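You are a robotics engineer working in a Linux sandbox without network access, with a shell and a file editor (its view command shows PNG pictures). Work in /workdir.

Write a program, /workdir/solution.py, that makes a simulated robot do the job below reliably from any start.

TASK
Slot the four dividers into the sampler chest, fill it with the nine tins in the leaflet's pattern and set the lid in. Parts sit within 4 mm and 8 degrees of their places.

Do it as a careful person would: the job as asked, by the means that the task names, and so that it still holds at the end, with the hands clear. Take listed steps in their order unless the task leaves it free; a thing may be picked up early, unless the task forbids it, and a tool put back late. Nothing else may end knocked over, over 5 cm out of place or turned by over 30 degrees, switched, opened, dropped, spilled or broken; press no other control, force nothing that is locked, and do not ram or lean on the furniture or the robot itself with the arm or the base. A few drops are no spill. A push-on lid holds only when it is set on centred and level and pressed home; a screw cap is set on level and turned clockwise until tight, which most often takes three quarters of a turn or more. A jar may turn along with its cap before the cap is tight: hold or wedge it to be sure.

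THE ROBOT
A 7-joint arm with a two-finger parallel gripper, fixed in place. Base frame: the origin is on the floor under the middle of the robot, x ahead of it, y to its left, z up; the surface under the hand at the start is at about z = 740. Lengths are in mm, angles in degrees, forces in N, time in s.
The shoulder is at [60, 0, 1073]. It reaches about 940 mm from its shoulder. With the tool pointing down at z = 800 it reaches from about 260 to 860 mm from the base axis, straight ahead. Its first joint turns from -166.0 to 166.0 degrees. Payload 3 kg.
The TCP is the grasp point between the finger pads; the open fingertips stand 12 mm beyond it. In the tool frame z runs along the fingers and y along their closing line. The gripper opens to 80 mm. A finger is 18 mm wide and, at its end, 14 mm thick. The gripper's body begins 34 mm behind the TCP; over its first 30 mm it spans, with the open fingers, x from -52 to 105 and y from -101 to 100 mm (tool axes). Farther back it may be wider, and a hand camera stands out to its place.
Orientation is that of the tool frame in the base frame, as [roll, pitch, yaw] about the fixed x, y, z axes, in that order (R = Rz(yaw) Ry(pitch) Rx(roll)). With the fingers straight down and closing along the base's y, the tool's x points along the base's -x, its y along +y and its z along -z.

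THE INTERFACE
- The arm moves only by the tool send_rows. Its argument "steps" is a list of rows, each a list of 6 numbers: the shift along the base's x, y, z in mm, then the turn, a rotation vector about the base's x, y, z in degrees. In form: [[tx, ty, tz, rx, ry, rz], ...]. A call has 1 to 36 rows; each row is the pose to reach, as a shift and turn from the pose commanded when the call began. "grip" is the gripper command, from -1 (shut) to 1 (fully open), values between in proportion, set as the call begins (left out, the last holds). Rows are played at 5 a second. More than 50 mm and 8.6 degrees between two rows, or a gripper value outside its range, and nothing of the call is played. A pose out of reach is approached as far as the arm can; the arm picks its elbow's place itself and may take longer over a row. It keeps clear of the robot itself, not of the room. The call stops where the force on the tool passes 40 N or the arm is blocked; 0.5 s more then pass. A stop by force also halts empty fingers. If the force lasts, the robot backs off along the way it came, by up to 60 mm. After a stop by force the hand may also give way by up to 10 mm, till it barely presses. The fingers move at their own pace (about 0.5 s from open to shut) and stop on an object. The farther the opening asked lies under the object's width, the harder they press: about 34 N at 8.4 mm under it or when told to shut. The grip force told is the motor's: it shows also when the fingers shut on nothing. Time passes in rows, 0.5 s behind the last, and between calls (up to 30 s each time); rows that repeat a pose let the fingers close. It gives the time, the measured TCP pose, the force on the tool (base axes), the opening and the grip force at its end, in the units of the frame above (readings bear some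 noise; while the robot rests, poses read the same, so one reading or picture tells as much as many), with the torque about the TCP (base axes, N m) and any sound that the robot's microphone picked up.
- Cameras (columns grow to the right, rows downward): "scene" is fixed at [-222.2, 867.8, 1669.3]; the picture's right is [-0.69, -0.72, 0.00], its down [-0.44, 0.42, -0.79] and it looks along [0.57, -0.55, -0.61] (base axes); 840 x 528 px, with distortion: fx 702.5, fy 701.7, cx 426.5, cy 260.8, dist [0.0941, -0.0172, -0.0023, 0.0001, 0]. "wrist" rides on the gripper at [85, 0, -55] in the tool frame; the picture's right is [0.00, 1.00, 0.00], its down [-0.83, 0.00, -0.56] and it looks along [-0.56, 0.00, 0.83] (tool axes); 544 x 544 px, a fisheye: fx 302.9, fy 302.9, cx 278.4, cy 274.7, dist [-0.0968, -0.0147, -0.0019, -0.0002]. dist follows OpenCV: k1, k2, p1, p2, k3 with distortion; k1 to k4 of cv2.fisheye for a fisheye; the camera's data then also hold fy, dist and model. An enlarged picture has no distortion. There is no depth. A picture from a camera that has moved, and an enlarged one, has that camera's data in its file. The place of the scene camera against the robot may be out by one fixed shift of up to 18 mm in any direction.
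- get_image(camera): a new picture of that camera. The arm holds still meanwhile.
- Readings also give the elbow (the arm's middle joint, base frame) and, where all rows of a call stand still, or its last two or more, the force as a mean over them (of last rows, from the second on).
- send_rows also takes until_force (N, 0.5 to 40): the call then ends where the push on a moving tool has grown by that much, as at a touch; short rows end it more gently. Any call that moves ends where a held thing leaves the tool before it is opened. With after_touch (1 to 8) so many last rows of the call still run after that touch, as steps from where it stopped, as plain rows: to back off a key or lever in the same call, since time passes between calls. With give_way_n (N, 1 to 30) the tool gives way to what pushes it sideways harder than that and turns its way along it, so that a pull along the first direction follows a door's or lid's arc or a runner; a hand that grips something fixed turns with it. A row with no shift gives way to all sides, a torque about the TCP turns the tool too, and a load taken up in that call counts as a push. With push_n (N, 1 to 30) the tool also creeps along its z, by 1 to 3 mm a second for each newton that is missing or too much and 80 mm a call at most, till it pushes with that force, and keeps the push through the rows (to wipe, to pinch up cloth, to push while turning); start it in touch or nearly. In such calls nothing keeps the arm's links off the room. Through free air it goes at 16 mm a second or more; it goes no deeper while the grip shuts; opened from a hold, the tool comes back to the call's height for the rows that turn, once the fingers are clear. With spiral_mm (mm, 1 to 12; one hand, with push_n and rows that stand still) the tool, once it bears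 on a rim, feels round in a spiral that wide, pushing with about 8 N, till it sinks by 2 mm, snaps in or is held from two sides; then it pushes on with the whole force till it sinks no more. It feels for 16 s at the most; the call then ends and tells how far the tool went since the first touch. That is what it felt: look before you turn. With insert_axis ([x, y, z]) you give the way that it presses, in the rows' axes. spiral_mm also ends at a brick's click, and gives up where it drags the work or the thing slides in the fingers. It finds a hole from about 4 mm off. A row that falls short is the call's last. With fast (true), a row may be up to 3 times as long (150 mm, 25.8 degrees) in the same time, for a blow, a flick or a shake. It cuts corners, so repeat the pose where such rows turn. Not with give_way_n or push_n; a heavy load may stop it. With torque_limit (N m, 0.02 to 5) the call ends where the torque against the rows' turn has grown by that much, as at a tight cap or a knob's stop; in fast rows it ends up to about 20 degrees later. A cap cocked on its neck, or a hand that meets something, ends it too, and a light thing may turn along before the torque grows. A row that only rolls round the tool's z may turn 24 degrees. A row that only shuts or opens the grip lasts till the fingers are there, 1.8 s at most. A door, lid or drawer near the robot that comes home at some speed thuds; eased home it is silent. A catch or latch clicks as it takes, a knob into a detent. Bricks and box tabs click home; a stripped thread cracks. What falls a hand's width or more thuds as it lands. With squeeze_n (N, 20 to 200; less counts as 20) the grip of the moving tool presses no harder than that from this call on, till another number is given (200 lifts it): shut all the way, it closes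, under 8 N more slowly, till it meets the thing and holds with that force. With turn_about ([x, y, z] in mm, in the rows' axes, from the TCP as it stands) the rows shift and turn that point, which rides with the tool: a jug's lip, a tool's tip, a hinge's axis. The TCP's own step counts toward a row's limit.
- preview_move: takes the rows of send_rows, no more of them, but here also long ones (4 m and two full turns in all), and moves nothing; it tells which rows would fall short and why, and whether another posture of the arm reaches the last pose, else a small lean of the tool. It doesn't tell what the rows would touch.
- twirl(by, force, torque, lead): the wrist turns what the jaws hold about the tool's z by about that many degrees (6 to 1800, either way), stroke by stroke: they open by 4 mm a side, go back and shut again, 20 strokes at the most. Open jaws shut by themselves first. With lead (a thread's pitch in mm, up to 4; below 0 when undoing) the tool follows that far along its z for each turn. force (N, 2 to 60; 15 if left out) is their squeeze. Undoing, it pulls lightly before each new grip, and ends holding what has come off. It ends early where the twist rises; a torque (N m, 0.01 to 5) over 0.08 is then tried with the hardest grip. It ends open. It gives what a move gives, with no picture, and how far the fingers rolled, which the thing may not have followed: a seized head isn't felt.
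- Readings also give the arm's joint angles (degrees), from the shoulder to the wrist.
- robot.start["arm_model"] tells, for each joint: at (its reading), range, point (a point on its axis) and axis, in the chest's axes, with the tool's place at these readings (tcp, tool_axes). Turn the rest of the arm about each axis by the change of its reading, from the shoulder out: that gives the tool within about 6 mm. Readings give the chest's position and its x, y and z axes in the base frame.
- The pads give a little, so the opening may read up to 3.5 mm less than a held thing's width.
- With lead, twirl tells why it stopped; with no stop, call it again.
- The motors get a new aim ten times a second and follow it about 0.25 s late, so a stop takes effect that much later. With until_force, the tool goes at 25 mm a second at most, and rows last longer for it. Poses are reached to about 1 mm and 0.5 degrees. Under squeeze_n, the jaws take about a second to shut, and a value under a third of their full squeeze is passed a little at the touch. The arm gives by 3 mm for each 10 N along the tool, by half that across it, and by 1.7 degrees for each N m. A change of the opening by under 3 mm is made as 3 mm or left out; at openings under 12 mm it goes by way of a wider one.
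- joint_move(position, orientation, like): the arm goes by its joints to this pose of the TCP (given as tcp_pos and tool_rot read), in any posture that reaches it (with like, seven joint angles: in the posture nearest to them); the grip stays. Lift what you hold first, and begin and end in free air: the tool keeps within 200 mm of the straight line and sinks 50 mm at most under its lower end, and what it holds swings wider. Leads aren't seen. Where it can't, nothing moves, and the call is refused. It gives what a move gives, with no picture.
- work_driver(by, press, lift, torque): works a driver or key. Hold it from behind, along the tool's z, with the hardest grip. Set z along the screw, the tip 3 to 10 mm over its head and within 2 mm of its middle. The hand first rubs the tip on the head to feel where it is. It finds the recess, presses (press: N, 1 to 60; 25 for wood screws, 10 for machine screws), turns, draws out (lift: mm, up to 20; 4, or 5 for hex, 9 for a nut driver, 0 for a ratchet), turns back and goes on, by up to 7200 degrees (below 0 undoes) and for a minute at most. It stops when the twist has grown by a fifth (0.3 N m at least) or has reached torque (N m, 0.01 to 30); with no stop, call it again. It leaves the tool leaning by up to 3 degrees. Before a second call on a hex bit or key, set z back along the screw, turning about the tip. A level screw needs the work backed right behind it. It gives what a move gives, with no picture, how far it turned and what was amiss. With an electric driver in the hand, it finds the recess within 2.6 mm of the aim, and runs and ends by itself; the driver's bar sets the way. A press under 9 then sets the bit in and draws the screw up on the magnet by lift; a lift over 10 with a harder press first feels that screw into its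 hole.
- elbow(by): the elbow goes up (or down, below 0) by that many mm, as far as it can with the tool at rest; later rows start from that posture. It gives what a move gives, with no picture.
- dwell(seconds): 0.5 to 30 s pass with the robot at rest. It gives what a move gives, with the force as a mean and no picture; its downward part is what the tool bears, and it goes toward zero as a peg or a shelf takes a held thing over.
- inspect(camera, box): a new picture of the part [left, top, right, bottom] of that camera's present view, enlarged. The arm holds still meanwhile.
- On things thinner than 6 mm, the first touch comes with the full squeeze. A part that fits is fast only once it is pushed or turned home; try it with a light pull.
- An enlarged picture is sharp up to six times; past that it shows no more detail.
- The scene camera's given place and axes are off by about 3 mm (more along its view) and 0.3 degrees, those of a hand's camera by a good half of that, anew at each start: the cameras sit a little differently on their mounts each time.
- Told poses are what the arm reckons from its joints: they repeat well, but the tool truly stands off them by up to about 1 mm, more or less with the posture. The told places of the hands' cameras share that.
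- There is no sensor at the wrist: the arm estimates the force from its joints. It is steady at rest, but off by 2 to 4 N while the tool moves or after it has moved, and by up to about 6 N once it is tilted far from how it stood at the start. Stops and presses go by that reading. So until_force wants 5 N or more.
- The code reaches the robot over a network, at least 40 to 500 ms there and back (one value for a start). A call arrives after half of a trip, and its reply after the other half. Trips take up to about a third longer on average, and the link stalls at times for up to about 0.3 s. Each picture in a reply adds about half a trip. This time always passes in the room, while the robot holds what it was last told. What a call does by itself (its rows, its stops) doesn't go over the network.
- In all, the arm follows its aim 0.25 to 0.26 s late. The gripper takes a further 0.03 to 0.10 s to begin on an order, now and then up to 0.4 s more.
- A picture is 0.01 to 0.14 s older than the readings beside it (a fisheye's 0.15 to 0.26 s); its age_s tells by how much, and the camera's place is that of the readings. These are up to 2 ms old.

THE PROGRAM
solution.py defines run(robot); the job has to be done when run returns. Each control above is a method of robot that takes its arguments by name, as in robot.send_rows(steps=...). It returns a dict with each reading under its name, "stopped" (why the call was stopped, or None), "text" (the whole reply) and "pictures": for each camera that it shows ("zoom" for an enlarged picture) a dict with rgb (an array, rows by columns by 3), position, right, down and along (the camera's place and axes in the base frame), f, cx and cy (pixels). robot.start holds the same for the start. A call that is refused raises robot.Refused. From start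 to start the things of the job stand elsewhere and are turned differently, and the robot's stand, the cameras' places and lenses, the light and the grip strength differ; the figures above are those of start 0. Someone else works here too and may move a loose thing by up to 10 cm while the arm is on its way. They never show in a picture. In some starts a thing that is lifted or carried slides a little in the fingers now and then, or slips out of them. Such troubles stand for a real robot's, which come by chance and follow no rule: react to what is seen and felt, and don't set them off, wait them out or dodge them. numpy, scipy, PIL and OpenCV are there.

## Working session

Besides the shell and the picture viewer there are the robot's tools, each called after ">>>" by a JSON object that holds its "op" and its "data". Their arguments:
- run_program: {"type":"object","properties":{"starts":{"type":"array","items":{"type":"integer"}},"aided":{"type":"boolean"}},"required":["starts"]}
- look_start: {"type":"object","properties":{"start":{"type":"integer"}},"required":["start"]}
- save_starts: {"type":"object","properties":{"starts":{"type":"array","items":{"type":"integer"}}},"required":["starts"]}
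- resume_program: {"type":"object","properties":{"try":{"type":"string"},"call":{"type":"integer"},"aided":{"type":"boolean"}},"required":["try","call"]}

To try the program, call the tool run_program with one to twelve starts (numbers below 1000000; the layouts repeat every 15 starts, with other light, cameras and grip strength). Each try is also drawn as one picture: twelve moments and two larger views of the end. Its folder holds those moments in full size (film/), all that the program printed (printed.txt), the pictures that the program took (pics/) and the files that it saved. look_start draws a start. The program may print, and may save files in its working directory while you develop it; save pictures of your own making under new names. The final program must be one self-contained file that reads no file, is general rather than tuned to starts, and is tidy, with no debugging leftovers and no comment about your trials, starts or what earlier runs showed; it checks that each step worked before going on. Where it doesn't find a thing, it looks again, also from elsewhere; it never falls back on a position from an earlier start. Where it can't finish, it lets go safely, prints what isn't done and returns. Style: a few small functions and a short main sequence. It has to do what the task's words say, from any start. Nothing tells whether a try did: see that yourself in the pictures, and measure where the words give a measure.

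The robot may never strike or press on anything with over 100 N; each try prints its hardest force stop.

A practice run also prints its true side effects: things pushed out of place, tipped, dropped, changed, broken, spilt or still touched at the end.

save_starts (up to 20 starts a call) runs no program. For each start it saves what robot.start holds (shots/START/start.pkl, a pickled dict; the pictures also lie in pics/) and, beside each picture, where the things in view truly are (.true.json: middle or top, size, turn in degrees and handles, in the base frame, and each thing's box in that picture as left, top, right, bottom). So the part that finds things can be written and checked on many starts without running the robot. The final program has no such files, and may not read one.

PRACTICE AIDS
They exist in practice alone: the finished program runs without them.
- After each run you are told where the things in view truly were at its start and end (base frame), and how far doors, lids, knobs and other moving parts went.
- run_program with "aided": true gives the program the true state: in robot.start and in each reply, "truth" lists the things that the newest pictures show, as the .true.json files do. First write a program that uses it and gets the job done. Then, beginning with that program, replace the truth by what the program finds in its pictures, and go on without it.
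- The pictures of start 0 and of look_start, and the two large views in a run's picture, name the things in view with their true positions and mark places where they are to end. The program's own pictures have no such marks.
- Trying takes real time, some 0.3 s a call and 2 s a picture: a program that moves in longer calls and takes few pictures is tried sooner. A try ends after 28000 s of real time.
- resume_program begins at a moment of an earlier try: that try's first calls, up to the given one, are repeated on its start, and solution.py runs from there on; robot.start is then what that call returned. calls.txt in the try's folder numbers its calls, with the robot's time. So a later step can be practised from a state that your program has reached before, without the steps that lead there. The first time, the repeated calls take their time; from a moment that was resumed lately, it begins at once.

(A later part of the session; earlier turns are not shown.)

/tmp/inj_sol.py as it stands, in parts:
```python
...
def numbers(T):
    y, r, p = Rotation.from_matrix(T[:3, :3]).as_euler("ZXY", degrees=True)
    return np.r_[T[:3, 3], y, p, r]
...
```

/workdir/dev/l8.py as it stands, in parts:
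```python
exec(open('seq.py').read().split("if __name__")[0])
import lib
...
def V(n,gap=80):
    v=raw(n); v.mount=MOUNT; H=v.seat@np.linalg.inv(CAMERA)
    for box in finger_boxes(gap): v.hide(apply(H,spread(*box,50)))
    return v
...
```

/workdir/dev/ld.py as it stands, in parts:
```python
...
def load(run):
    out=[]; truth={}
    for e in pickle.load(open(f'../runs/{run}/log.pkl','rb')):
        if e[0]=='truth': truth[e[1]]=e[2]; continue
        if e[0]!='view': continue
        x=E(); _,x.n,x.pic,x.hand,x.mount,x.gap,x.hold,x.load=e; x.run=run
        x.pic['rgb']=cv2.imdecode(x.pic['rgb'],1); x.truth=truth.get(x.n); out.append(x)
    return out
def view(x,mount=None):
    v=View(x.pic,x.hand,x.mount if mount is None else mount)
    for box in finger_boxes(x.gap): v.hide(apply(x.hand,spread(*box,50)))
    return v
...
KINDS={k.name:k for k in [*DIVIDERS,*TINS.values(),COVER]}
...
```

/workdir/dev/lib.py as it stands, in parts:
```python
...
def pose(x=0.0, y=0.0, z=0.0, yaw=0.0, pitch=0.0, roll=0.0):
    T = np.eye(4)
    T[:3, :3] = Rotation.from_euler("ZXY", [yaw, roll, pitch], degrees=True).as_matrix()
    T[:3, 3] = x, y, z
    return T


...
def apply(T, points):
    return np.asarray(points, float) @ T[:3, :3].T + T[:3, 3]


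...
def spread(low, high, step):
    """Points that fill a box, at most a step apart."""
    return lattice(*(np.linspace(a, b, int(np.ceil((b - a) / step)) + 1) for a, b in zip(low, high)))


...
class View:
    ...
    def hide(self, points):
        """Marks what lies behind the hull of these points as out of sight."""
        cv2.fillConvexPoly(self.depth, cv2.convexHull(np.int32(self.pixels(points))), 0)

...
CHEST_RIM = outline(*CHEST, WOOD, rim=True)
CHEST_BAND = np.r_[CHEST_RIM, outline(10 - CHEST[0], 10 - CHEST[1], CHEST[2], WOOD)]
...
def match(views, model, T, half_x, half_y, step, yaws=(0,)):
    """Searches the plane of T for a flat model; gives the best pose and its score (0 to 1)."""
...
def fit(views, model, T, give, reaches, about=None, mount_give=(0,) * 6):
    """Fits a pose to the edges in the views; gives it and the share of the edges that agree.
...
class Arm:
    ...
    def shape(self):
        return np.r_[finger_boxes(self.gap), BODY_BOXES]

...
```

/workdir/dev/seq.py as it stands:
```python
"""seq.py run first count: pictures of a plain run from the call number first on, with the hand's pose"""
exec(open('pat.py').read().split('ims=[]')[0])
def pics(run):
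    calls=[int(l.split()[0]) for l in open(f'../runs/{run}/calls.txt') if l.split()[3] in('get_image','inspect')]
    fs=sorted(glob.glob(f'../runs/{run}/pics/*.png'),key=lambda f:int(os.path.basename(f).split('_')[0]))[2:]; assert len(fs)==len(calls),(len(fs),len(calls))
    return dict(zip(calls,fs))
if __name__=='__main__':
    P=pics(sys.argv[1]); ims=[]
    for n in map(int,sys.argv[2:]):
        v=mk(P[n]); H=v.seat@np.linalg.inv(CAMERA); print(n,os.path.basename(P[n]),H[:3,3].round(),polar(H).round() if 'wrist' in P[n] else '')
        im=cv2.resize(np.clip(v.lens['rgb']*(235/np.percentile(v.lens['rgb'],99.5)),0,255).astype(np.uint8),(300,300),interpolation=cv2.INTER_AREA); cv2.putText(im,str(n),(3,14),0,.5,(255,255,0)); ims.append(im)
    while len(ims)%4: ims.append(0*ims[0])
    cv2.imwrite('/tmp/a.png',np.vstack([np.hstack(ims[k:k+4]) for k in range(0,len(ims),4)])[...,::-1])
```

```bash
cd /workdir; cat dev/pat.py; head -60 runs/024_start1005/calls.txt | cut -c1-200; ls runs/024_start1005 runs/024_start1005/pics | head -40; cat runs/024_start1005/pics/$(ls runs/024_start1005/pics | grep json | sed -n 20p)
```

```text
"""pat.py glob: for each run, the leaflet's plan and the filled chest, both rectified, from pics/ alone"""
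from ld import *
import json,os,re
def rd(f):
    j=json.load(open(f[:-4]+'.json')); j['rgb']=cv2.imread(f)[...,::-1].copy(); return j
def mk(f):
    j=rd(f); R=np.array([j['right'],j['down'],j['along']]).T
    # hand from camera
    Rh=R@np.array([[0,1,0],[-.827,0,-.562],[-.562,0,.827]])@np.diag([-1,1,-1]); H=np.eye(4); H[:3,:3]=Rotation.from_matrix(Rh).as_matrix(); H[:3,3]=np.array(j['position'])-Rh@[-85,0,55]
    return View(j,H,np.eye(4))
def warp(v,T,hx,hy,step):
    im=v.sample(raster(T,hx,hy,step),v.lens['rgb'])[::-1]; im=np.clip(im*(235/np.percentile(im,99)),0,255).astype(np.uint8); return cv2.resize(im,(200,170))
ims=[]
for d in sorted(glob.glob('../runs/'+sys.argv[1])):
    fs=sorted(glob.glob(d+'/pics/*_wrist.png')); sc=json.load(open(d+'/pics/000_scene.json'))
    reach=(TABLE+30-sc['position'][2])/sc['along'][2]; area=radial(640,bearing(np.add(sc['position'],np.multiply(sc['along'],reach))),TABLE)
    vs=[mk(f) for f in fs[1:5]]; leaf=find_leaflet(vs,area); chest=find_flat(vs,CHEST_BAND,area,'c'); chest=chest if chest[:3,1]@area[:3,0]>0 else chest@pose(yaw=180)
    P=leaf@SHEET_FACE@pose(101,-105); v=min((v for v in vs if v.sees(apply(P,[(-45,-40,0),(45,40,0),(45,-40,0),(-45,40,0)])).all()),key=lambda v:np.linalg.norm(v.seat[:3,3]-P[:3,3]))
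    a=warp(v,P,52,44,.5); top=chest@pose(z=63); w=mk(fs[-1]); b=warp(w,top,100,85,1)
    im=np.ascontiguousarray(np.hstack([a,b])); cv2.putText(im,d.split('start')[-1],(3,14),0,.5,(0,0,255),2); ims.append(im)
while len(ims)%3: ims.append(0*ims[0])
cv2.imwrite('/tmp/a.png',np.vstack([np.hstack(ims[k:k+3]) for k in range(0,len(ims),3)])[...,::-1])
1 2.0 s send_rows
2 2.0 s get_image
3 5.0 s send_rows
4 5.1 s get_image
5 8.3 s send_rows
6 8.4 s get_image
7 10.6 s send_rows
8 10.7 s get_image
9 18.5 s send_rows
10 18.6 s get_image
11 22.0 s send_rows
12 22.1 s get_image
13 25.3 s send_rows
14 25.4 s get_image
15 28.8 s send_rows
16 28.9 s get_image
17 33.0 s send_rows
18 33.1 s get_image
19 34.4 s send_rows
20 37.2 s send_rows
21 38.2 s send_rows
22 40.0 s send_rows
23 42.0 s send_rows
24 42.0 s get_image
25 43.3 s send_rows
26 44.1 s send_rows
27 50.1 s send_rows
28 51.5 s send_rows
29 52.5 s send_rows
30 53.6 s send_rows
31 54.6 s send_rows
32 59.6 s send_rows
33 61.0 s send_rows
34 63.5 s send_rows
35 63.6 s get_image
36 65.0 s send_rows
37 67.8 s send_rows
38 68.7 s send_rows
39 70.5 s send_rows
40 72.7 s send_rows
41 72.8 s get_image
42 74.0 s send_rows
43 74.8 s send_rows
44 80.8 s send_rows
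45 82.2 s send_rows
46 83.2 s send_rows
47 84.4 s send_rows
48 85.4 s send_rows
49 90.0 s send_rows
50 91.4 s send_rows
51 94.0 s send_rows
52 94.1 s get_image
53 95.3 s send_rows
54 98.1 s send_rows
55 99.0 s send_rows
56 100.2 s send_rows
57 102.2 s send_rows
58 106.2 s send_rows
59 106.3 s get_image
60 109.5 s send_rows
runs/024_start1005:
calls.txt
film
film.png
pics
printed.txt
solution.py

runs/024_start1005/pics:
000_scene.json
000_scene.png
000_wrist.json
000_wrist.png
002_wrist.json
002_wrist.png
005_wrist.json
005_wrist.png
007_wrist.json
007_wrist.png
010_wrist.json
010_wrist.png
013_wrist.json
013_wrist.png
015_wrist.json
015_wrist.png
018_wrist.json
018_wrist.png
020_wrist.json
020_wrist.png
023_wrist.json
023_wrist.png
030_wrist.json
030_wrist.png
044_wrist.json
044_wrist.png
052_wrist.json
052_wrist.png
065_wrist.json
065_wrist.png
074_wrist.json
{"position": [595.8, 512.5, 1014.7], "right": [0.6355, -0.7721, 0.0026], "down": [-0.6404, -0.5253, 0.5603], "along": [-0.4312, -0.3578, -0.8282], "f": 694.2, "cx": 299.9, "cy": 364.5, "age_s": 0.231}
```

```bash
cd /workdir; cat dev/ld.py dev/trace.py dev/inject.py; ls runs | tr '\n' ' '; head -50 runs/021_start133/trace.txt | cut -c1-180
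```

```text
from lib import *
import pickle,glob,time,sys
from v0 import sheet
np.set_printoptions(suppress=True,linewidth=200,precision=2)
class E: pass
def load(run):
    out=[]; truth={}
    for e in pickle.load(open(f'../runs/{run}/log.pkl','rb')):
        if e[0]=='truth': truth[e[1]]=e[2]; continue
        if e[0]!='view': continue
        x=E(); _,x.n,x.pic,x.hand,x.mount,x.gap,x.hold,x.load=e; x.run=run
        x.pic['rgb']=cv2.imdecode(x.pic['rgb'],1); x.truth=truth.get(x.n); out.append(x)
    return out
def view(x,mount=None):
    v=View(x.pic,x.hand,x.mount if mount is None else mount)
    for box in finger_boxes(x.gap): v.hide(apply(x.hand,spread(*box,50)))
    return v
def draw(v,model,T,col=(255,0,255),title='',scale=1):
    im=np.ascontiguousarray(np.clip(v.lens['rgb']*(230/np.percentile(v.lens['rgb'],99.5)),0,255).astype(np.uint8))
    im[v.depth==0]//=2
    if scale!=1: im=cv2.resize(im,None,fx=scale,fy=scale)
    if model is not None:
        P=moved(T,model)
        for u,w in (v.pixels(P[v.shows(P),0])+.5)*scale-.5: cv2.circle(im,(int(u*4),int(w*4)),3,col,-1,shift=2)
    cv2.putText(im,title,(5,15),0,.5,(255,255,255)); return im
KINDS={k.name:k for k in [*DIVIDERS,*TINS.values(),COVER]}

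def numbers(T):
    y, r, p = Rotation.from_matrix(T[:3, :3]).as_euler("ZXY", degrees=True)
    return np.r_[T[:3, 3], y, p, r]


# ======== development trace (not part of the final program)
import pickle as _pk, time as _tm, functools as _ft
np.set_printoptions(suppress=True, linewidth=200, precision=2)
_LOG, _N = [], [0]
_KNOWN = ['stopped', 'text', 'time', 'tcp_pos', 'tool_rot', 'wrist_force', 'torque', 'finger_gap', 'gripper_force', 'joint angles', 'elbow', "joints allow a turn about the tool's z of", 'chest position', 'chest axes', 'pictures', 'truth', 'mean force']
_OUT = open('trace.txt', 'w')
def _p(*a): print(*a, file=_OUT, flush=True)
class _Robot:
    def __init__(s, r): s.r = r; s.start = r.start; s.Refused = r.Refused
    def __getattr__(s, name):
        def call(**kw):
            _N[0] += 1
            r = getattr(s.r, name)(**kw)
            if 'tcp_pos' in r:
                o = {k: v for k, v in kw.items() if k != 'steps'}
                _p(f"  #{_N[0]} t{r['time']} {len(kw.get('steps', []))}rows {o} ->", r['tcp_pos'], r['tool_rot'], 'F', r['wrist_force'], 'gap', r['finger_gap'], 'J', np.int32(r['joint angles'])[4:], (r['stopped'] or '').replace('the force on the tool changed by as much as was asked; the commanded pose now lies on the row\'s line, as far along as the tool got', 'TOUCH'), [(k, v) for k, v in r.items() if k not in _KNOWN and not k.startswith('stopped')] or '')
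            else:
                _p(f"  #{_N[0]} {name}", kw.get('box', ''))
            if 'spiral_mm' in kw: _p('PROBE', r['text'][:400].replace('\n', ' | '))
            if r.get('truth'): _LOG.append(('truth', _N[0], r['truth']))
            return r
        return call
def numbers(T):
    y, r, p = Rotation.from_matrix(T[:3, :3]).as_euler("ZXY", degrees=True)
    return np.r_[T[:3, 3], y, p, r]
import warnings as _w; _w.filterwarnings('ignore', message='Gimbal')
def _show(x):
    if isinstance(x, np.ndarray) and x.shape == (4, 4): return str(numbers(x).round(2))
    if isinstance(x, (tuple, list)) and len(x) < 4: return ' '.join(map(_show, x))
    if isinstance(x, Kind): return x.name
    if isinstance(x, Part): return x.kind.name + _show(x.pose)
    if isinstance(x, Move) and x.hold is None: return 'NOMOVE' if x.entry is None else f'DRAG cost {x.cost:.1f} entry {_show(x.entry)} to {_show(x.target)}'
    if isinstance(x, Move): return f'MOVE cost {x.cost:.1f} w{x.hold.width:.0f} open {x.opening:.0f} hold {_show(x.hold.spot @ x.hold.hand)} entry {_show(x.entry)} to {_show(x.target)}'
    if isinstance(x, (float, np.floating)): return f'{x:.2f}'
    if isinstance(x, (bool, np.bool_, int, str)) or x is None: return str(x)
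    return '.'
def _wrap(name, before=False):
    f = globals()[name]
    def g(*a, **k):
        if before: _p(name, *[_show(x) for x in a if _show(x) != '.'])
        try: r = f(*a, **k)
        except Mishap as m:
            _p(' ', name, 'MISHAP', m); raise
        if not before or r is not None: _p('   ', name, '=', _show(r))
        if name == 'check_hold': _p('    hold', _show(a[0].hold))
        if name == 'calibrate': _p('    mount', _show(a[0].mount))
        if name == 'survey': _p('    pattern', r.pattern, *['\n      ' + _show(p) for p in r.parts])
        if name in ('locate', 'find_again'): _p('    ->', _show(a[2]))
        if name == 'find_again': _LOG.append(('found', _N[0], a[2].kind.name, a[2].pose))
        return r
    globals()[name] = g
_find = find_again
def find_again(arm, bench, part, *a):
    _LOG.append(('lost', _N[0], part.kind.name, part.pose, bench.solids(but=part), a, _pk.dumps((bench.chest, bench.rack, [(k.name, s) for k, s in bench.placed], [(p.kind.name, p.pose) for p in bench.parts if p is not part], bench.fixtures, bench.bare))))
    return _find(arm, bench, part, *a)
for _n in ('fit',): _wrap(_n)
for _n in ('survey', 'calibrate', 'install', 'locate', 'find_again', 'pick_up', 'lower_into', 'press_home', 'check_hold', 'track_chest', 'set_down', 'put_aside', 'drag'): _wrap(_n, True)
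_best = Search.best_of
def _best2(s, g):
    r = _best(s, g); _p('    best_of', len(g), '=', _show(r)); return r
Search.best_of = _best2
_unt = Arm.untangle
def _unt2(s):
    _p('UNTANGLE'); return _unt(s)
Arm.untangle = _unt2
_match = match
def match(*a, **k):
    r = _match(*a, **k)
    _p('    match =', _show(r))
    return r
_look = Arm.look
def _look2(s, *a, **k):
    v = _look(s, *a, **k)
    _LOG.append(('view', _N[0], {k: x for k, x in v.lens.items()}, s.hand, s.mount, s.gap, s.hold if s.load else None, s.load.kind.name if s.load else None))
    return v
Arm.look = _look2
_run = run
def run(robot):
    try: _run(_Robot(robot))
    finally:
        for e in _LOG:
            if e[0] == 'view': e[2]['rgb'] = cv2.imencode('.png', e[2]['rgb'])[1]
        _pk.dump(_LOG, open('log.pkl', 'wb'))


# ======== injected drops (development only)
_RNG, _DROP, _DONE = [None], [None], set()
_play = Arm.play
def _play2(s, poses, **o):
    if s.load and _DROP[0] is not None and 'until_force' not in o:
        if _DROP[0] < len(poses):
            k, _DROP[0] = _DROP[0], None
            if k: _play(s, poses[:k], **o)
            _p('INJECT', _show(s.held()))
            part = s.load; s.load = None
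            _play(s, poses[k:k + 2], grip=min((s.gap + 5) / 40 - 1, 1))
            _play(s, [s.aim], grip=-1)
            s.load = part
            return _play(s, poses[k + 2:k + 3] or [s.aim])
        _DROP[0] -= len(poses)
    return _play(s, poses, **o)
Arm.play = _play2
_pick = pick_up
def pick_up(arm, bench, part, move):
    _DROP[0] = None
    if id(part) not in _DONE and _RNG[0].random() < CHANCES[part.kind.name.split()[-1]]:
        _DONE.add(id(part)); _DROP[0] = int(_RNG[0].integers(*ROWS))
    return _pick(arm, bench, part, move)
_steps = assembly_steps
def assembly_steps(p): return [s for k, s in enumerate(_steps(p)) if k in STEPS]
_run0 = run
def run(robot):
    _RNG[0] = np.random.default_rng(int(abs(robot.start["pictures"]["scene"]["position"][0]) * 10))
    _run0(robot)
OFFSET = 0
_lower, _track, _OFF = lower_into, track_chest, [None]
def lower_into(arm, bench, seat):
    a = _RNG[0].uniform(0, 6.28); _OFF[0] = pose(OFFSET * np.cos(a), OFFSET * np.sin(a))
    return _lower(arm, bench, seat)
def track_chest(arm, bench, yaw):
    _track(arm, bench, yaw)
    if _OFF[0] is not None and OFFSET:
        _p('INJECT offset', _OFF[0][:2, 3]); bench.chest = bench.chest @ _OFF[0]; _OFF[0] = None
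002_start0 003_start0 004_start16 004_start17 004_start18 004_start21 004_start23 004_start24 004_start26 004_start28 005_start0 006_start30 006_start37 007_start31 007_start32 007_start33 007_start34 007_start35 007_start36 008_start30 008_start31 008_start33 008_start34 008_start36 008_start40 009_start45 009_start46 009_start47 009_start48 009_start49 009_start50 009_start51 009_start52 009_start53 009_start54 009_start56 009_start57 010_start31 010_start33 010_start36 010_start40 011_start60 011_start62 011_start64 011_start65 011_start67 011_start69 012_start70 012_start71 012_start72 012_start73 012_start74 012_start76 013_start70 013_start71 013_start73 013_start74 013_start76 014_start75 014_start76 015_start76 015_start77 015_start78 015_start79 015_start80 015_start81 016_start100 016_start101 016_start90 016_start91 016_start92 016_start93 016_start94 016_start95 016_start96 016_start97 016_start98 016_start99 017_start102 017_start103 017_start104 017_start106 017_start107 017_start113 018_start114 018_start115 018_start116 018_start117 018_start118 018_start119 018_start120 018_start121 018_start122 018_start123 018_start124 018_start125 019_start107 019_start126 019_start127 019_start128 019_start129 019_start130 019_start132 019_start77 020_start129 021_start133 021_start134 021_start135 021_start136 021_start137 021_start138 021_start139 021_start140 021_start141 021_start142 021_start143 021_start144 022_start107 022_start126 022_start127 022_start129 022_start145 022_start146 022_start147 022_start148 023_start148 023_start149 023_start150 023_start152 024_start1005 024_start1006 024_start1007 024_start1008 024_start1009 024_start1010 024_start1011 024_start1012 024_start1013 024_start1014 024_start1015 024_start1016 025_start2007 025_start2008 025_start2009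 025_start2011 025_start2016 025_start2022 025_start2023 025_start2024 026_start2008 026_start2023 027_start2008 survey
  #1 t2.3 8rows {'grip': 1} -> [484.9, 299.0, 1149.8] [-180.0, -0.1, -129.6] F [0.3, -2.4, 1.4] gap 79.9 J [ -1  72 -14]  
  #2 get_image 
  #3 t5.3 8rows {'grip': 1} -> [404.8, 516.1, 1149.4] [-179.9, 0.0, -123.9] F [1.3, -2.3, 1.3] gap 79.9 J [ 0 76  0]  
  #4 get_image 
  #5 t8.4 9rows {'grip': 1} -> [166.6, 509.1, 1150.3] [-179.9, 0.3, -101.9] F [1.6, -2.0, -0.4] gap 79.9 J [ 1 71 -1]  
  #6 get_image 
  #7 t11.5 8rows {'grip': 1} -> [-36.5, 592.0, 1150.6] [179.9, 0.1, -95.9] F [0.1, -2.1, 0.7] gap 79.9 J [-3 74 17]  
  #8 get_image 
    match = [ 223.21  411.9   740.   -118.78    0.      0.  ] 0.40
    fit = [ 223.91  411.78  740.   -118.23    0.      0.  ] 0.42
    fit = [359.43 693.16 740.   -48.74   0.     0.  ] 0.93
    match = [-22.   653.11 740.   136.22   0.     0.  ] 0.56
    fit = [-21.83 652.63 740.   135.33   0.     0.  ] 0.56
    match = [-11.79 642.08 740.   -44.67   0.     0.  ] 0.53
    match = [ 78.84 806.36 740.   133.22   0.     0.  ] 0.60
    fit = [ 79.03 806.64 740.   133.22   0.     0.  ] 0.42
    match = [462.17 139.47 740.    90.     0.     0.  ] 0.51
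    match = [432.66 343.74 740.   174.     0.     0.  ] 0.35
    match = [371.53 270.32 740.    60.     0.     0.  ] 0.31
    match = [ 25.83 498.66 740.    60.     0.     0.  ] 0.26
    match = [592.93 217.46 740.    -0.     0.     0.  ] 0.38
    match = [293.86 575.25 740.    72.     0.     0.  ] 0.23
    match = [664.21 297.6  740.   150.     0.     0.  ] 0.43
    match = [552.13 434.6  740.   138.     0.     0.  ] 0.41
    match = [439.32 478.29 740.   120.     0.     0.  ] 0.42
    survey = .
    pattern ['yellow', 'red', 'green', 'red', 'yellow', 'red', 'green', 'red', 'yellow'] 
      long divider[ 30.39 684.76 748.   -44.67   0.     0.  ] 
      long divider[  2.27 656.31 748.   -44.67   0.     0.  ] 
      short divider[-25.85 627.86 748.   -44.67   0.     0.  ] 
      short divider[-53.97 599.41 748.   -44.67   0.     0.  ] 
      lid[ 79.03 806.64 740.   133.22   0.     0.  ] 
      red tin[462.17 139.47 740.    90.     0.     0.  ] 
      red tin[432.66 343.74 740.   174.     0.     0.  ] 
      red tin[371.53 270.32 740.    60.     0.     0.  ] 
      red tin[ 25.83 498.66 740.    60.     0.     0.  ] 
      green tin[592.93 217.46 740.    -0.     0.     0.  ] 
      green tin[293.86 575.25 740.    72.     0.     0.  ] 
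      yellow tin[664.21 297.6  740.   150.     0.     0.  ] 
      yellow tin[439.32 478.29 740.   120.     0.     0.  ] 
      yellow tin[552.13 434.6  740.   138.     0.     0.  ]
calibrate
  #9 t20.5 16rows {'grip': 1} -> [249.9, 449.7, 900.4] [179.9, -0.1, 158.4] F [0.1, -1.9, -0.8] gap 79.9 J [ 0 34 88]  
  #10 get_image 
  #11 t24.4 13rows {'grip': 1} -> [273.0, 440.8, 939.8] [179.9, -0.3, -111.6] F [-0.4, -2.9, 0.8] gap 79.9 J [ 0 40 -4]  
  #12 get_image 
  #13 t28.4 13rows {'grip': 1} -> [231.5, 457.7, 900.2] [-179.9, 0.1, -21.6] F [0.3, -2.0, -0.2] gap 79.9 J [ -2  34 -87]  
  #14 get_image 
  #15 t32.5 13rows {'grip': 1} -> [239.7, 356.9, 940.1] [-179.7, -0.1, 68.1] F [0.8, -3.0, 0.9] gap 79.9 J [   2   37 -186]  
```

```bash
cd /workdir/dev; cat > tc.py <<'E'
from ld import *
import re
def cases(run):
    L={x.n:x for x in load(run)}; lines=open(f'../runs/{run}/trace.txt').read().split('\n')
    for i,l in enumerate(lines):
        if l.startswith('track_chest'):
            for j in range(i,i+12):
                m=re.match(r'\s+#(\d+) get_image',lines[j])
                if m:
                    f=re.match(r'\s+fit = \[(.*)\] (.*)',lines[j+1])
                    if f and float(f[2])>.5:
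                        v=np.array(f[1].split(),float); yield L[int(m[1])],pose(*v[:2],740,v[3]),float(f[2])
                    break
def seen(x):
    v=view(x)
    if x.load and x.load!='lid': v.hide(apply(x.hand@np.linalg.inv(x.hold),spread(*KINDS[x.load].shape[0]+[[-3],[3]],25)))
    return v
if __name__=='__main__':
    R=np.random.default_rng(1); rows=[]
    for run in sorted(glob.glob('../runs/'+sys.argv[1])):
        run=run.split('/')[-1]
        for k,(x,ref,sh) in enumerate(cases(run)):
            if x.load!='lid' and k%4: continue
            v=seen(x)
            for rep in range(4 if x.load=='lid' else 1):
                a=R.uniform(0,6.28); r=R.uniform(3,9); g=ref@pose(r*np.cos(a),r*np.sin(a),0,R.normal()*1)
                T1,s1=fit([v],CHEST_RIM,g,(3,3,1,2,0,0),(3,2,1)); t0=time.time()
                Tm,sc=match([v],CHEST_BAND,g,30,30,1,range(-10,11,2)); T2,s2=fit([v],CHEST_RIM,Tm,(3,3,1,2,0,0),(3,2,1)); t=time.time()-t0
                e=lambda T:np.hypot(*(T-ref)[:2,3])
                rows.append((x.load=='lid',sh,e(T1),s1,e(T2),s2,sc,t))
                if e(T2)>.8 or (e(T1)>.8 and s1>.45): print(run,x.n,x.load,np.array(rows[-1]))
    rows=np.array(rows)
    for lid in (0,1):
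        r=rows[rows[:,0]==lid]; print(len(r),'min',r.min(0),'\n med',np.median(r,0),'\n max',r.max(0))
E
timeout 550 python3 tc.py '021*'
```

```text
021_start133 24 long divider [ 0.    0.91 11.58  0.62  0.01  0.91  0.77  0.05]
021_start133 92 yellow tin [0.   0.91 6.14 0.74 0.01 0.91 0.65 0.05]
021_start133 164 yellow tin [0.   0.93 5.37 0.51 0.01 0.92 0.65 0.05]
021_start133 236 yellow tin [0.   0.94 8.65 0.54 0.   0.93 0.66 0.05]
021_start134 24 long divider [0.   0.91 7.76 0.55 0.   0.91 0.77 0.05]
021_start134 92 yellow tin [0.   0.93 5.74 0.71 0.01 0.93 0.64 0.05]
021_start134 254 lid [1.   0.88 5.88 0.51 0.   0.89 0.65 0.05]
021_start134 254 lid [1.   0.88 6.1  0.61 0.   0.88 0.65 0.05]
021_start134 254 lid [1.   0.88 7.35 0.57 0.   0.9  0.63 0.05]
021_start135 47 long divider [0.   0.96 8.09 0.66 0.01 0.98 0.79 0.05]
021_start135 115 yellow tin [0.   0.97 5.85 0.72 0.   0.98 0.66 0.05]
021_start135 322 lid [1.   0.78 7.29 0.55 0.   0.78 0.64 0.05]
021_start135 322 lid [1.   0.78 6.08 0.58 0.01 0.78 0.68 0.05]
021_start136 24 long divider [0.   0.84 5.76 0.54 0.   0.85 0.66 0.05]
021_start136 92 yellow tin [0.   0.93 8.05 0.48 0.   0.93 0.6  0.05]
021_start136 254 lid [1.   0.8  8.48 0.52 0.01 0.78 0.64 0.05]
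021_start136 254 lid [1.   0.8  6.   0.46 0.   0.8  0.64 0.05]
021_start137 164 yellow tin [0.   0.87 7.75 0.5  0.   0.87 0.61 0.05]
021_start137 254 lid [1.   0.84 5.97 0.58 0.01 0.84 0.69 0.05]
021_start137 254 lid [1.   0.84 5.98 0.58 0.01 0.84 0.68 0.05]
021_start138 92 yellow tin [0.   0.92 6.59 0.76 0.   0.94 0.64 0.05]
021_start138 188 yellow tin [0.   0.91 6.02 0.69 0.01 0.91 0.64 0.06]
021_start138 260 yellow tin [0.   0.95 8.44 0.57 0.01 0.96 0.66 0.05]
021_start140 24 long divider [0.   0.89 6.31 0.67 0.01 0.9  0.75 0.05]
021_start140 236 yellow tin [0.   0.93 6.14 0.83 0.01 0.93 0.62 0.06]
021_start140 254 lid [1.   0.8  6.16 0.63 0.01 0.8  0.66 0.05]
021_start141 24 long divider [0.   0.95 6.3  0.69 0.01 0.96 0.71 0.05]
021_start141 183 yellow tin [0.   0.94 4.92 0.63 0.02 0.94 0.66 0.05]
021_start141 273 lid [1.   0.8  7.4  0.48 0.   0.8  0.67 0.06]
021_start142 24 long divider [0.   0.85 8.   0.62 0.   0.85 0.76 0.05]
021_start142 254 lid [1.   0.76 6.25 0.54 0.   0.75 0.6  0.06]
021_start143 24 long divider [0.   0.85 7.75 0.65 0.02 0.84 0.72 0.06]
021_start143 92 yellow tin [0.   0.91 1.01 0.58 0.   0.9  0.63 0.07]
021_start143 211 yellow tin [0.   0.93 8.2  0.57 0.   0.93 0.62 0.06]
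021_start143 283 yellow tin [0.   0.92 8.65 0.61 0.   0.92 0.63 0.06]
021_start143 301 lid [1.   0.82 7.28 0.48 0.   0.82 0.67 0.06]
021_start143 301 lid [1.   0.82 6.84 0.59 0.   0.82 0.67 0.06]
021_start144 164 yellow tin [ 0.    0.99 10.32  0.53  0.01  0.99  0.67  0.06]
021_start144 254 lid [1.   0.71 6.84 0.61 0.04 0.69 0.7  0.06]
021_start144 254 lid [1.   0.71 6.81 0.62 0.05 0.69 0.67 0.06]
48 min [0.   0.84 0.01 0.07 0.   0.84 0.59 0.05] 
 med [0.   0.93 6.08 0.63 0.01 0.93 0.65 0.05] 
 max [ 0.    0.99 12.63  0.99  0.02  0.99  0.79  0.07]
48 min [1.   0.71 0.01 0.1  0.   0.69 0.6  0.05] 
 med [1.   0.8  6.04 0.53 0.01 0.79 0.66 0.05] 
 max [ 1.    0.88 10.19  0.86  0.05  0.9   0.7   0.07]
```

```bash
cd /workdir/dev; cat > tc2.py <<'E'
from tc import *
R=np.random.default_rng(1); rows=[]
for run in sorted(glob.glob('../runs/'+sys.argv[1])):
    run=run.split('/')[-1]
    for k,(x,ref,sh) in enumerate(cases(run)):
        if x.load!='lid' and k%4: continue
        v=seen(x)
        for rep in range(2 if x.load=='lid' else 1):
            a=R.uniform(0,6.28); r=R.uniform(3,60); g=ref@pose(r*np.cos(a),r*np.sin(a),0,R.normal()*8); t0=time.time()
            Tm,sc=match([v],CHEST_BAND,g,120,120,1.5,range(-40,41,2)); T2,s2=fit([v],CHEST_RIM,Tm,(3,3,1,2,0,0),(3,2,1)); t=time.time()-t0
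            e=lambda T:np.hypot(*(T-ref)[:2,3])
            rows.append((x.load=='lid',sh,e(Tm),e(T2),s2,sc,t))
            if e(T2)>.3: print(run,x.n,x.load,np.array(rows[-1]))
rows=np.array(rows)
for lid in (0,1):
    r=rows[rows[:,0]==lid]; print(len(r),'min',r.min(0),'\n med',np.median(r,0),'\n max',r.max(0))
E
timeout 550 python3 tc2.py '021*'; timeout 300 python3 tc2.py '018*'
```

```text
48 min [0.   0.84 0.13 0.   0.84 0.6  0.1 ] 
 med [0.   0.93 0.73 0.01 0.92 0.66 0.12] 
 max [0.   0.99 1.62 0.02 0.99 0.79 0.16]
24 min [1.   0.71 0.23 0.   0.69 0.63 0.09] 
 med [1.   0.8  0.78 0.01 0.8  0.68 0.11] 
 max [1.   0.88 1.78 0.05 0.89 0.73 0.14]
018_start121 100 short divider [0.   0.67 8.36 8.33 0.95 0.79 0.1 ]
47 min [0.   0.67 0.2  0.   0.81 0.59 0.09] 
 med [0.   0.93 0.84 0.01 0.93 0.67 0.1 ] 
 max [0.   0.99 8.36 8.33 0.99 0.79 0.12]
22 min [1.   0.69 0.13 0.   0.68 0.61 0.09] 
 med [1.   0.81 0.78 0.01 0.8  0.67 0.1 ] 
 max [1.   0.86 2.   0.02 0.88 0.73 0.12]
```

```bash
cd /workdir/dev; cat > l9.py <<'E'
exec(open('l8.py').read().split("if __name__=='__main__':\n    print('mount")[0].replace("exec(open('seq.py').read().split(\"if __name__\")[0])","exec(open('seq.py').read().split('if __name__')[0])"))
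for ns,T in (((382,384,386,388),pose(218,418,740,62)),((419,421,423,425),pose(221,422,740,63)),((427,429,431,433),pose(221,422,740,63)),((443,445,447,449),pose(221,422,740,63)),((452,454,456,458),pose(221,422,740,63))):
    vs=[V(n) for n in ns]; print(ns,[v.seat[:3,3].round() for v in vs][:2])
    for nm,g in (('old',T),('rim',match(vs,CHEST_RIM,T,45,45,1.5,range(-20,21,2))),('band',match(vs,CHEST_BAND,T,45,45,1.5,range(-20,21,2)))):
        sc=0
        if nm!='old': g,sc=g
        F,s=fit(vs,CHEST_RIM,g,(3,3,0,2,0,0),(6,3)); F2,s2=fit(vs,CHEST_RIM,g,(3,3,0,2,0,0),(3,2)); print('  ',nm,numbers(g)[[0,1,3]],round(sc,2),numbers(F)[[0,1,3]],round(s,2),numbers(F2)[[0,1,3]],round(s2,2))
E
python3 l9.py; cat ../runs/025_start2008/printed.txt
```

```text
(382, 384, 386, 388) [array([ -42.,  757., 1023.]), array([  98.,  682., 1015.])]
   old [218. 418.  62.] 0 [218.87 413.43  62.66] 0.69 [218.45 415.25  62.32] 0.65
   rim [214.49 411.33  62.  ] 0.56 [218.02 412.1   62.45] 0.71 [217.08 411.7   62.28] 0.48
   band [218.01 417.95  62.  ] 0.56 [218.94 413.4   62.6 ] 0.68 [218.39 415.42  62.4 ] 0.65
(419, 421, 423, 425) [array([  92.,  425., 1014.]), array([ 192.,  290., 1015.])]
   old [221. 422.  63.] 0 [220.86 422.13  63.28] 0.95 [220.85 422.1   63.27] 0.8
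   rim [221.02 421.95  63.  ] 0.68 [220.86 422.13  63.28] 0.95 [220.85 422.1   63.27] 0.8
   band [221.02 421.95  63.  ] 0.53 [220.86 422.13  63.28] 0.95 [220.85 422.1   63.27] 0.8
(427, 429, 431, 433) [array([ 269.,  525., 1015.]), array([ 335.,  377., 1015.])]
   old [221. 422.  63.] 0 [220.73 422.06  63.47] 0.98 [220.72 422.07  63.46] 0.97
   rim [221.02 421.95  63.  ] 0.71 [220.73 422.06  63.47] 0.98 [220.72 422.07  63.46] 0.97
   band [221.02 421.95  63.  ] 0.57 [220.73 422.06  63.47] 0.98 [220.72 422.07  63.46] 0.97
(443, 445, 447, 449) [array([  98.,  438., 1015.]), array([ 199.,  302., 1015.])]
   old [221. 422.  63.] 0 [221.   422.23  63.24] 0.95 [220.97 422.23  63.25] 0.72
   rim [221.02 421.95  63.  ] 0.69 [221.   422.23  63.24] 0.95 [220.97 422.23  63.25] 0.71
   band [221.02 421.95  63.  ] 0.52 [221.   422.23  63.24] 0.95 [220.97 422.23  63.25] 0.71
(452, 454, 456, 458) [array([ 105.,  469., 1085.]), array([ 167.,  312., 1084.])]
   old [221. 422.  63.] 0 [220.93 421.79  63.28] 0.97 [220.9 421.8  63.3] 0.75
   rim [221.02 421.95  63.  ] 0.71 [220.93 421.79  63.28] 0.97 [220.91 421.8   63.3 ] 0.75
   band [221.02 421.95  63.  ] 0.54 [220.93 421.79  63.28] 0.97 [220.91 421.8   63.3 ] 0.75
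green tin: it left the fingers
red tin: it left the fingers
yellow tin: it left the fingers
yellow tin: the fingers shut to 0.0 mm
lid: the arm has no free way
lid: it does not sit at its height
lid: the fingers shut to 20.9 mm
lid: it is not to be found
lid: it is not to be found
lid: it is not to be found
lid: it is not to be found
lid: it is not to be found
lid: it is not to be found
lid: it is not to be found
lid: it is not to be found
lid: it is not to be found
lid: it is not to be found
lid: it is not to be found
Stopped: the lid could not be put in. Not put in: lid
```

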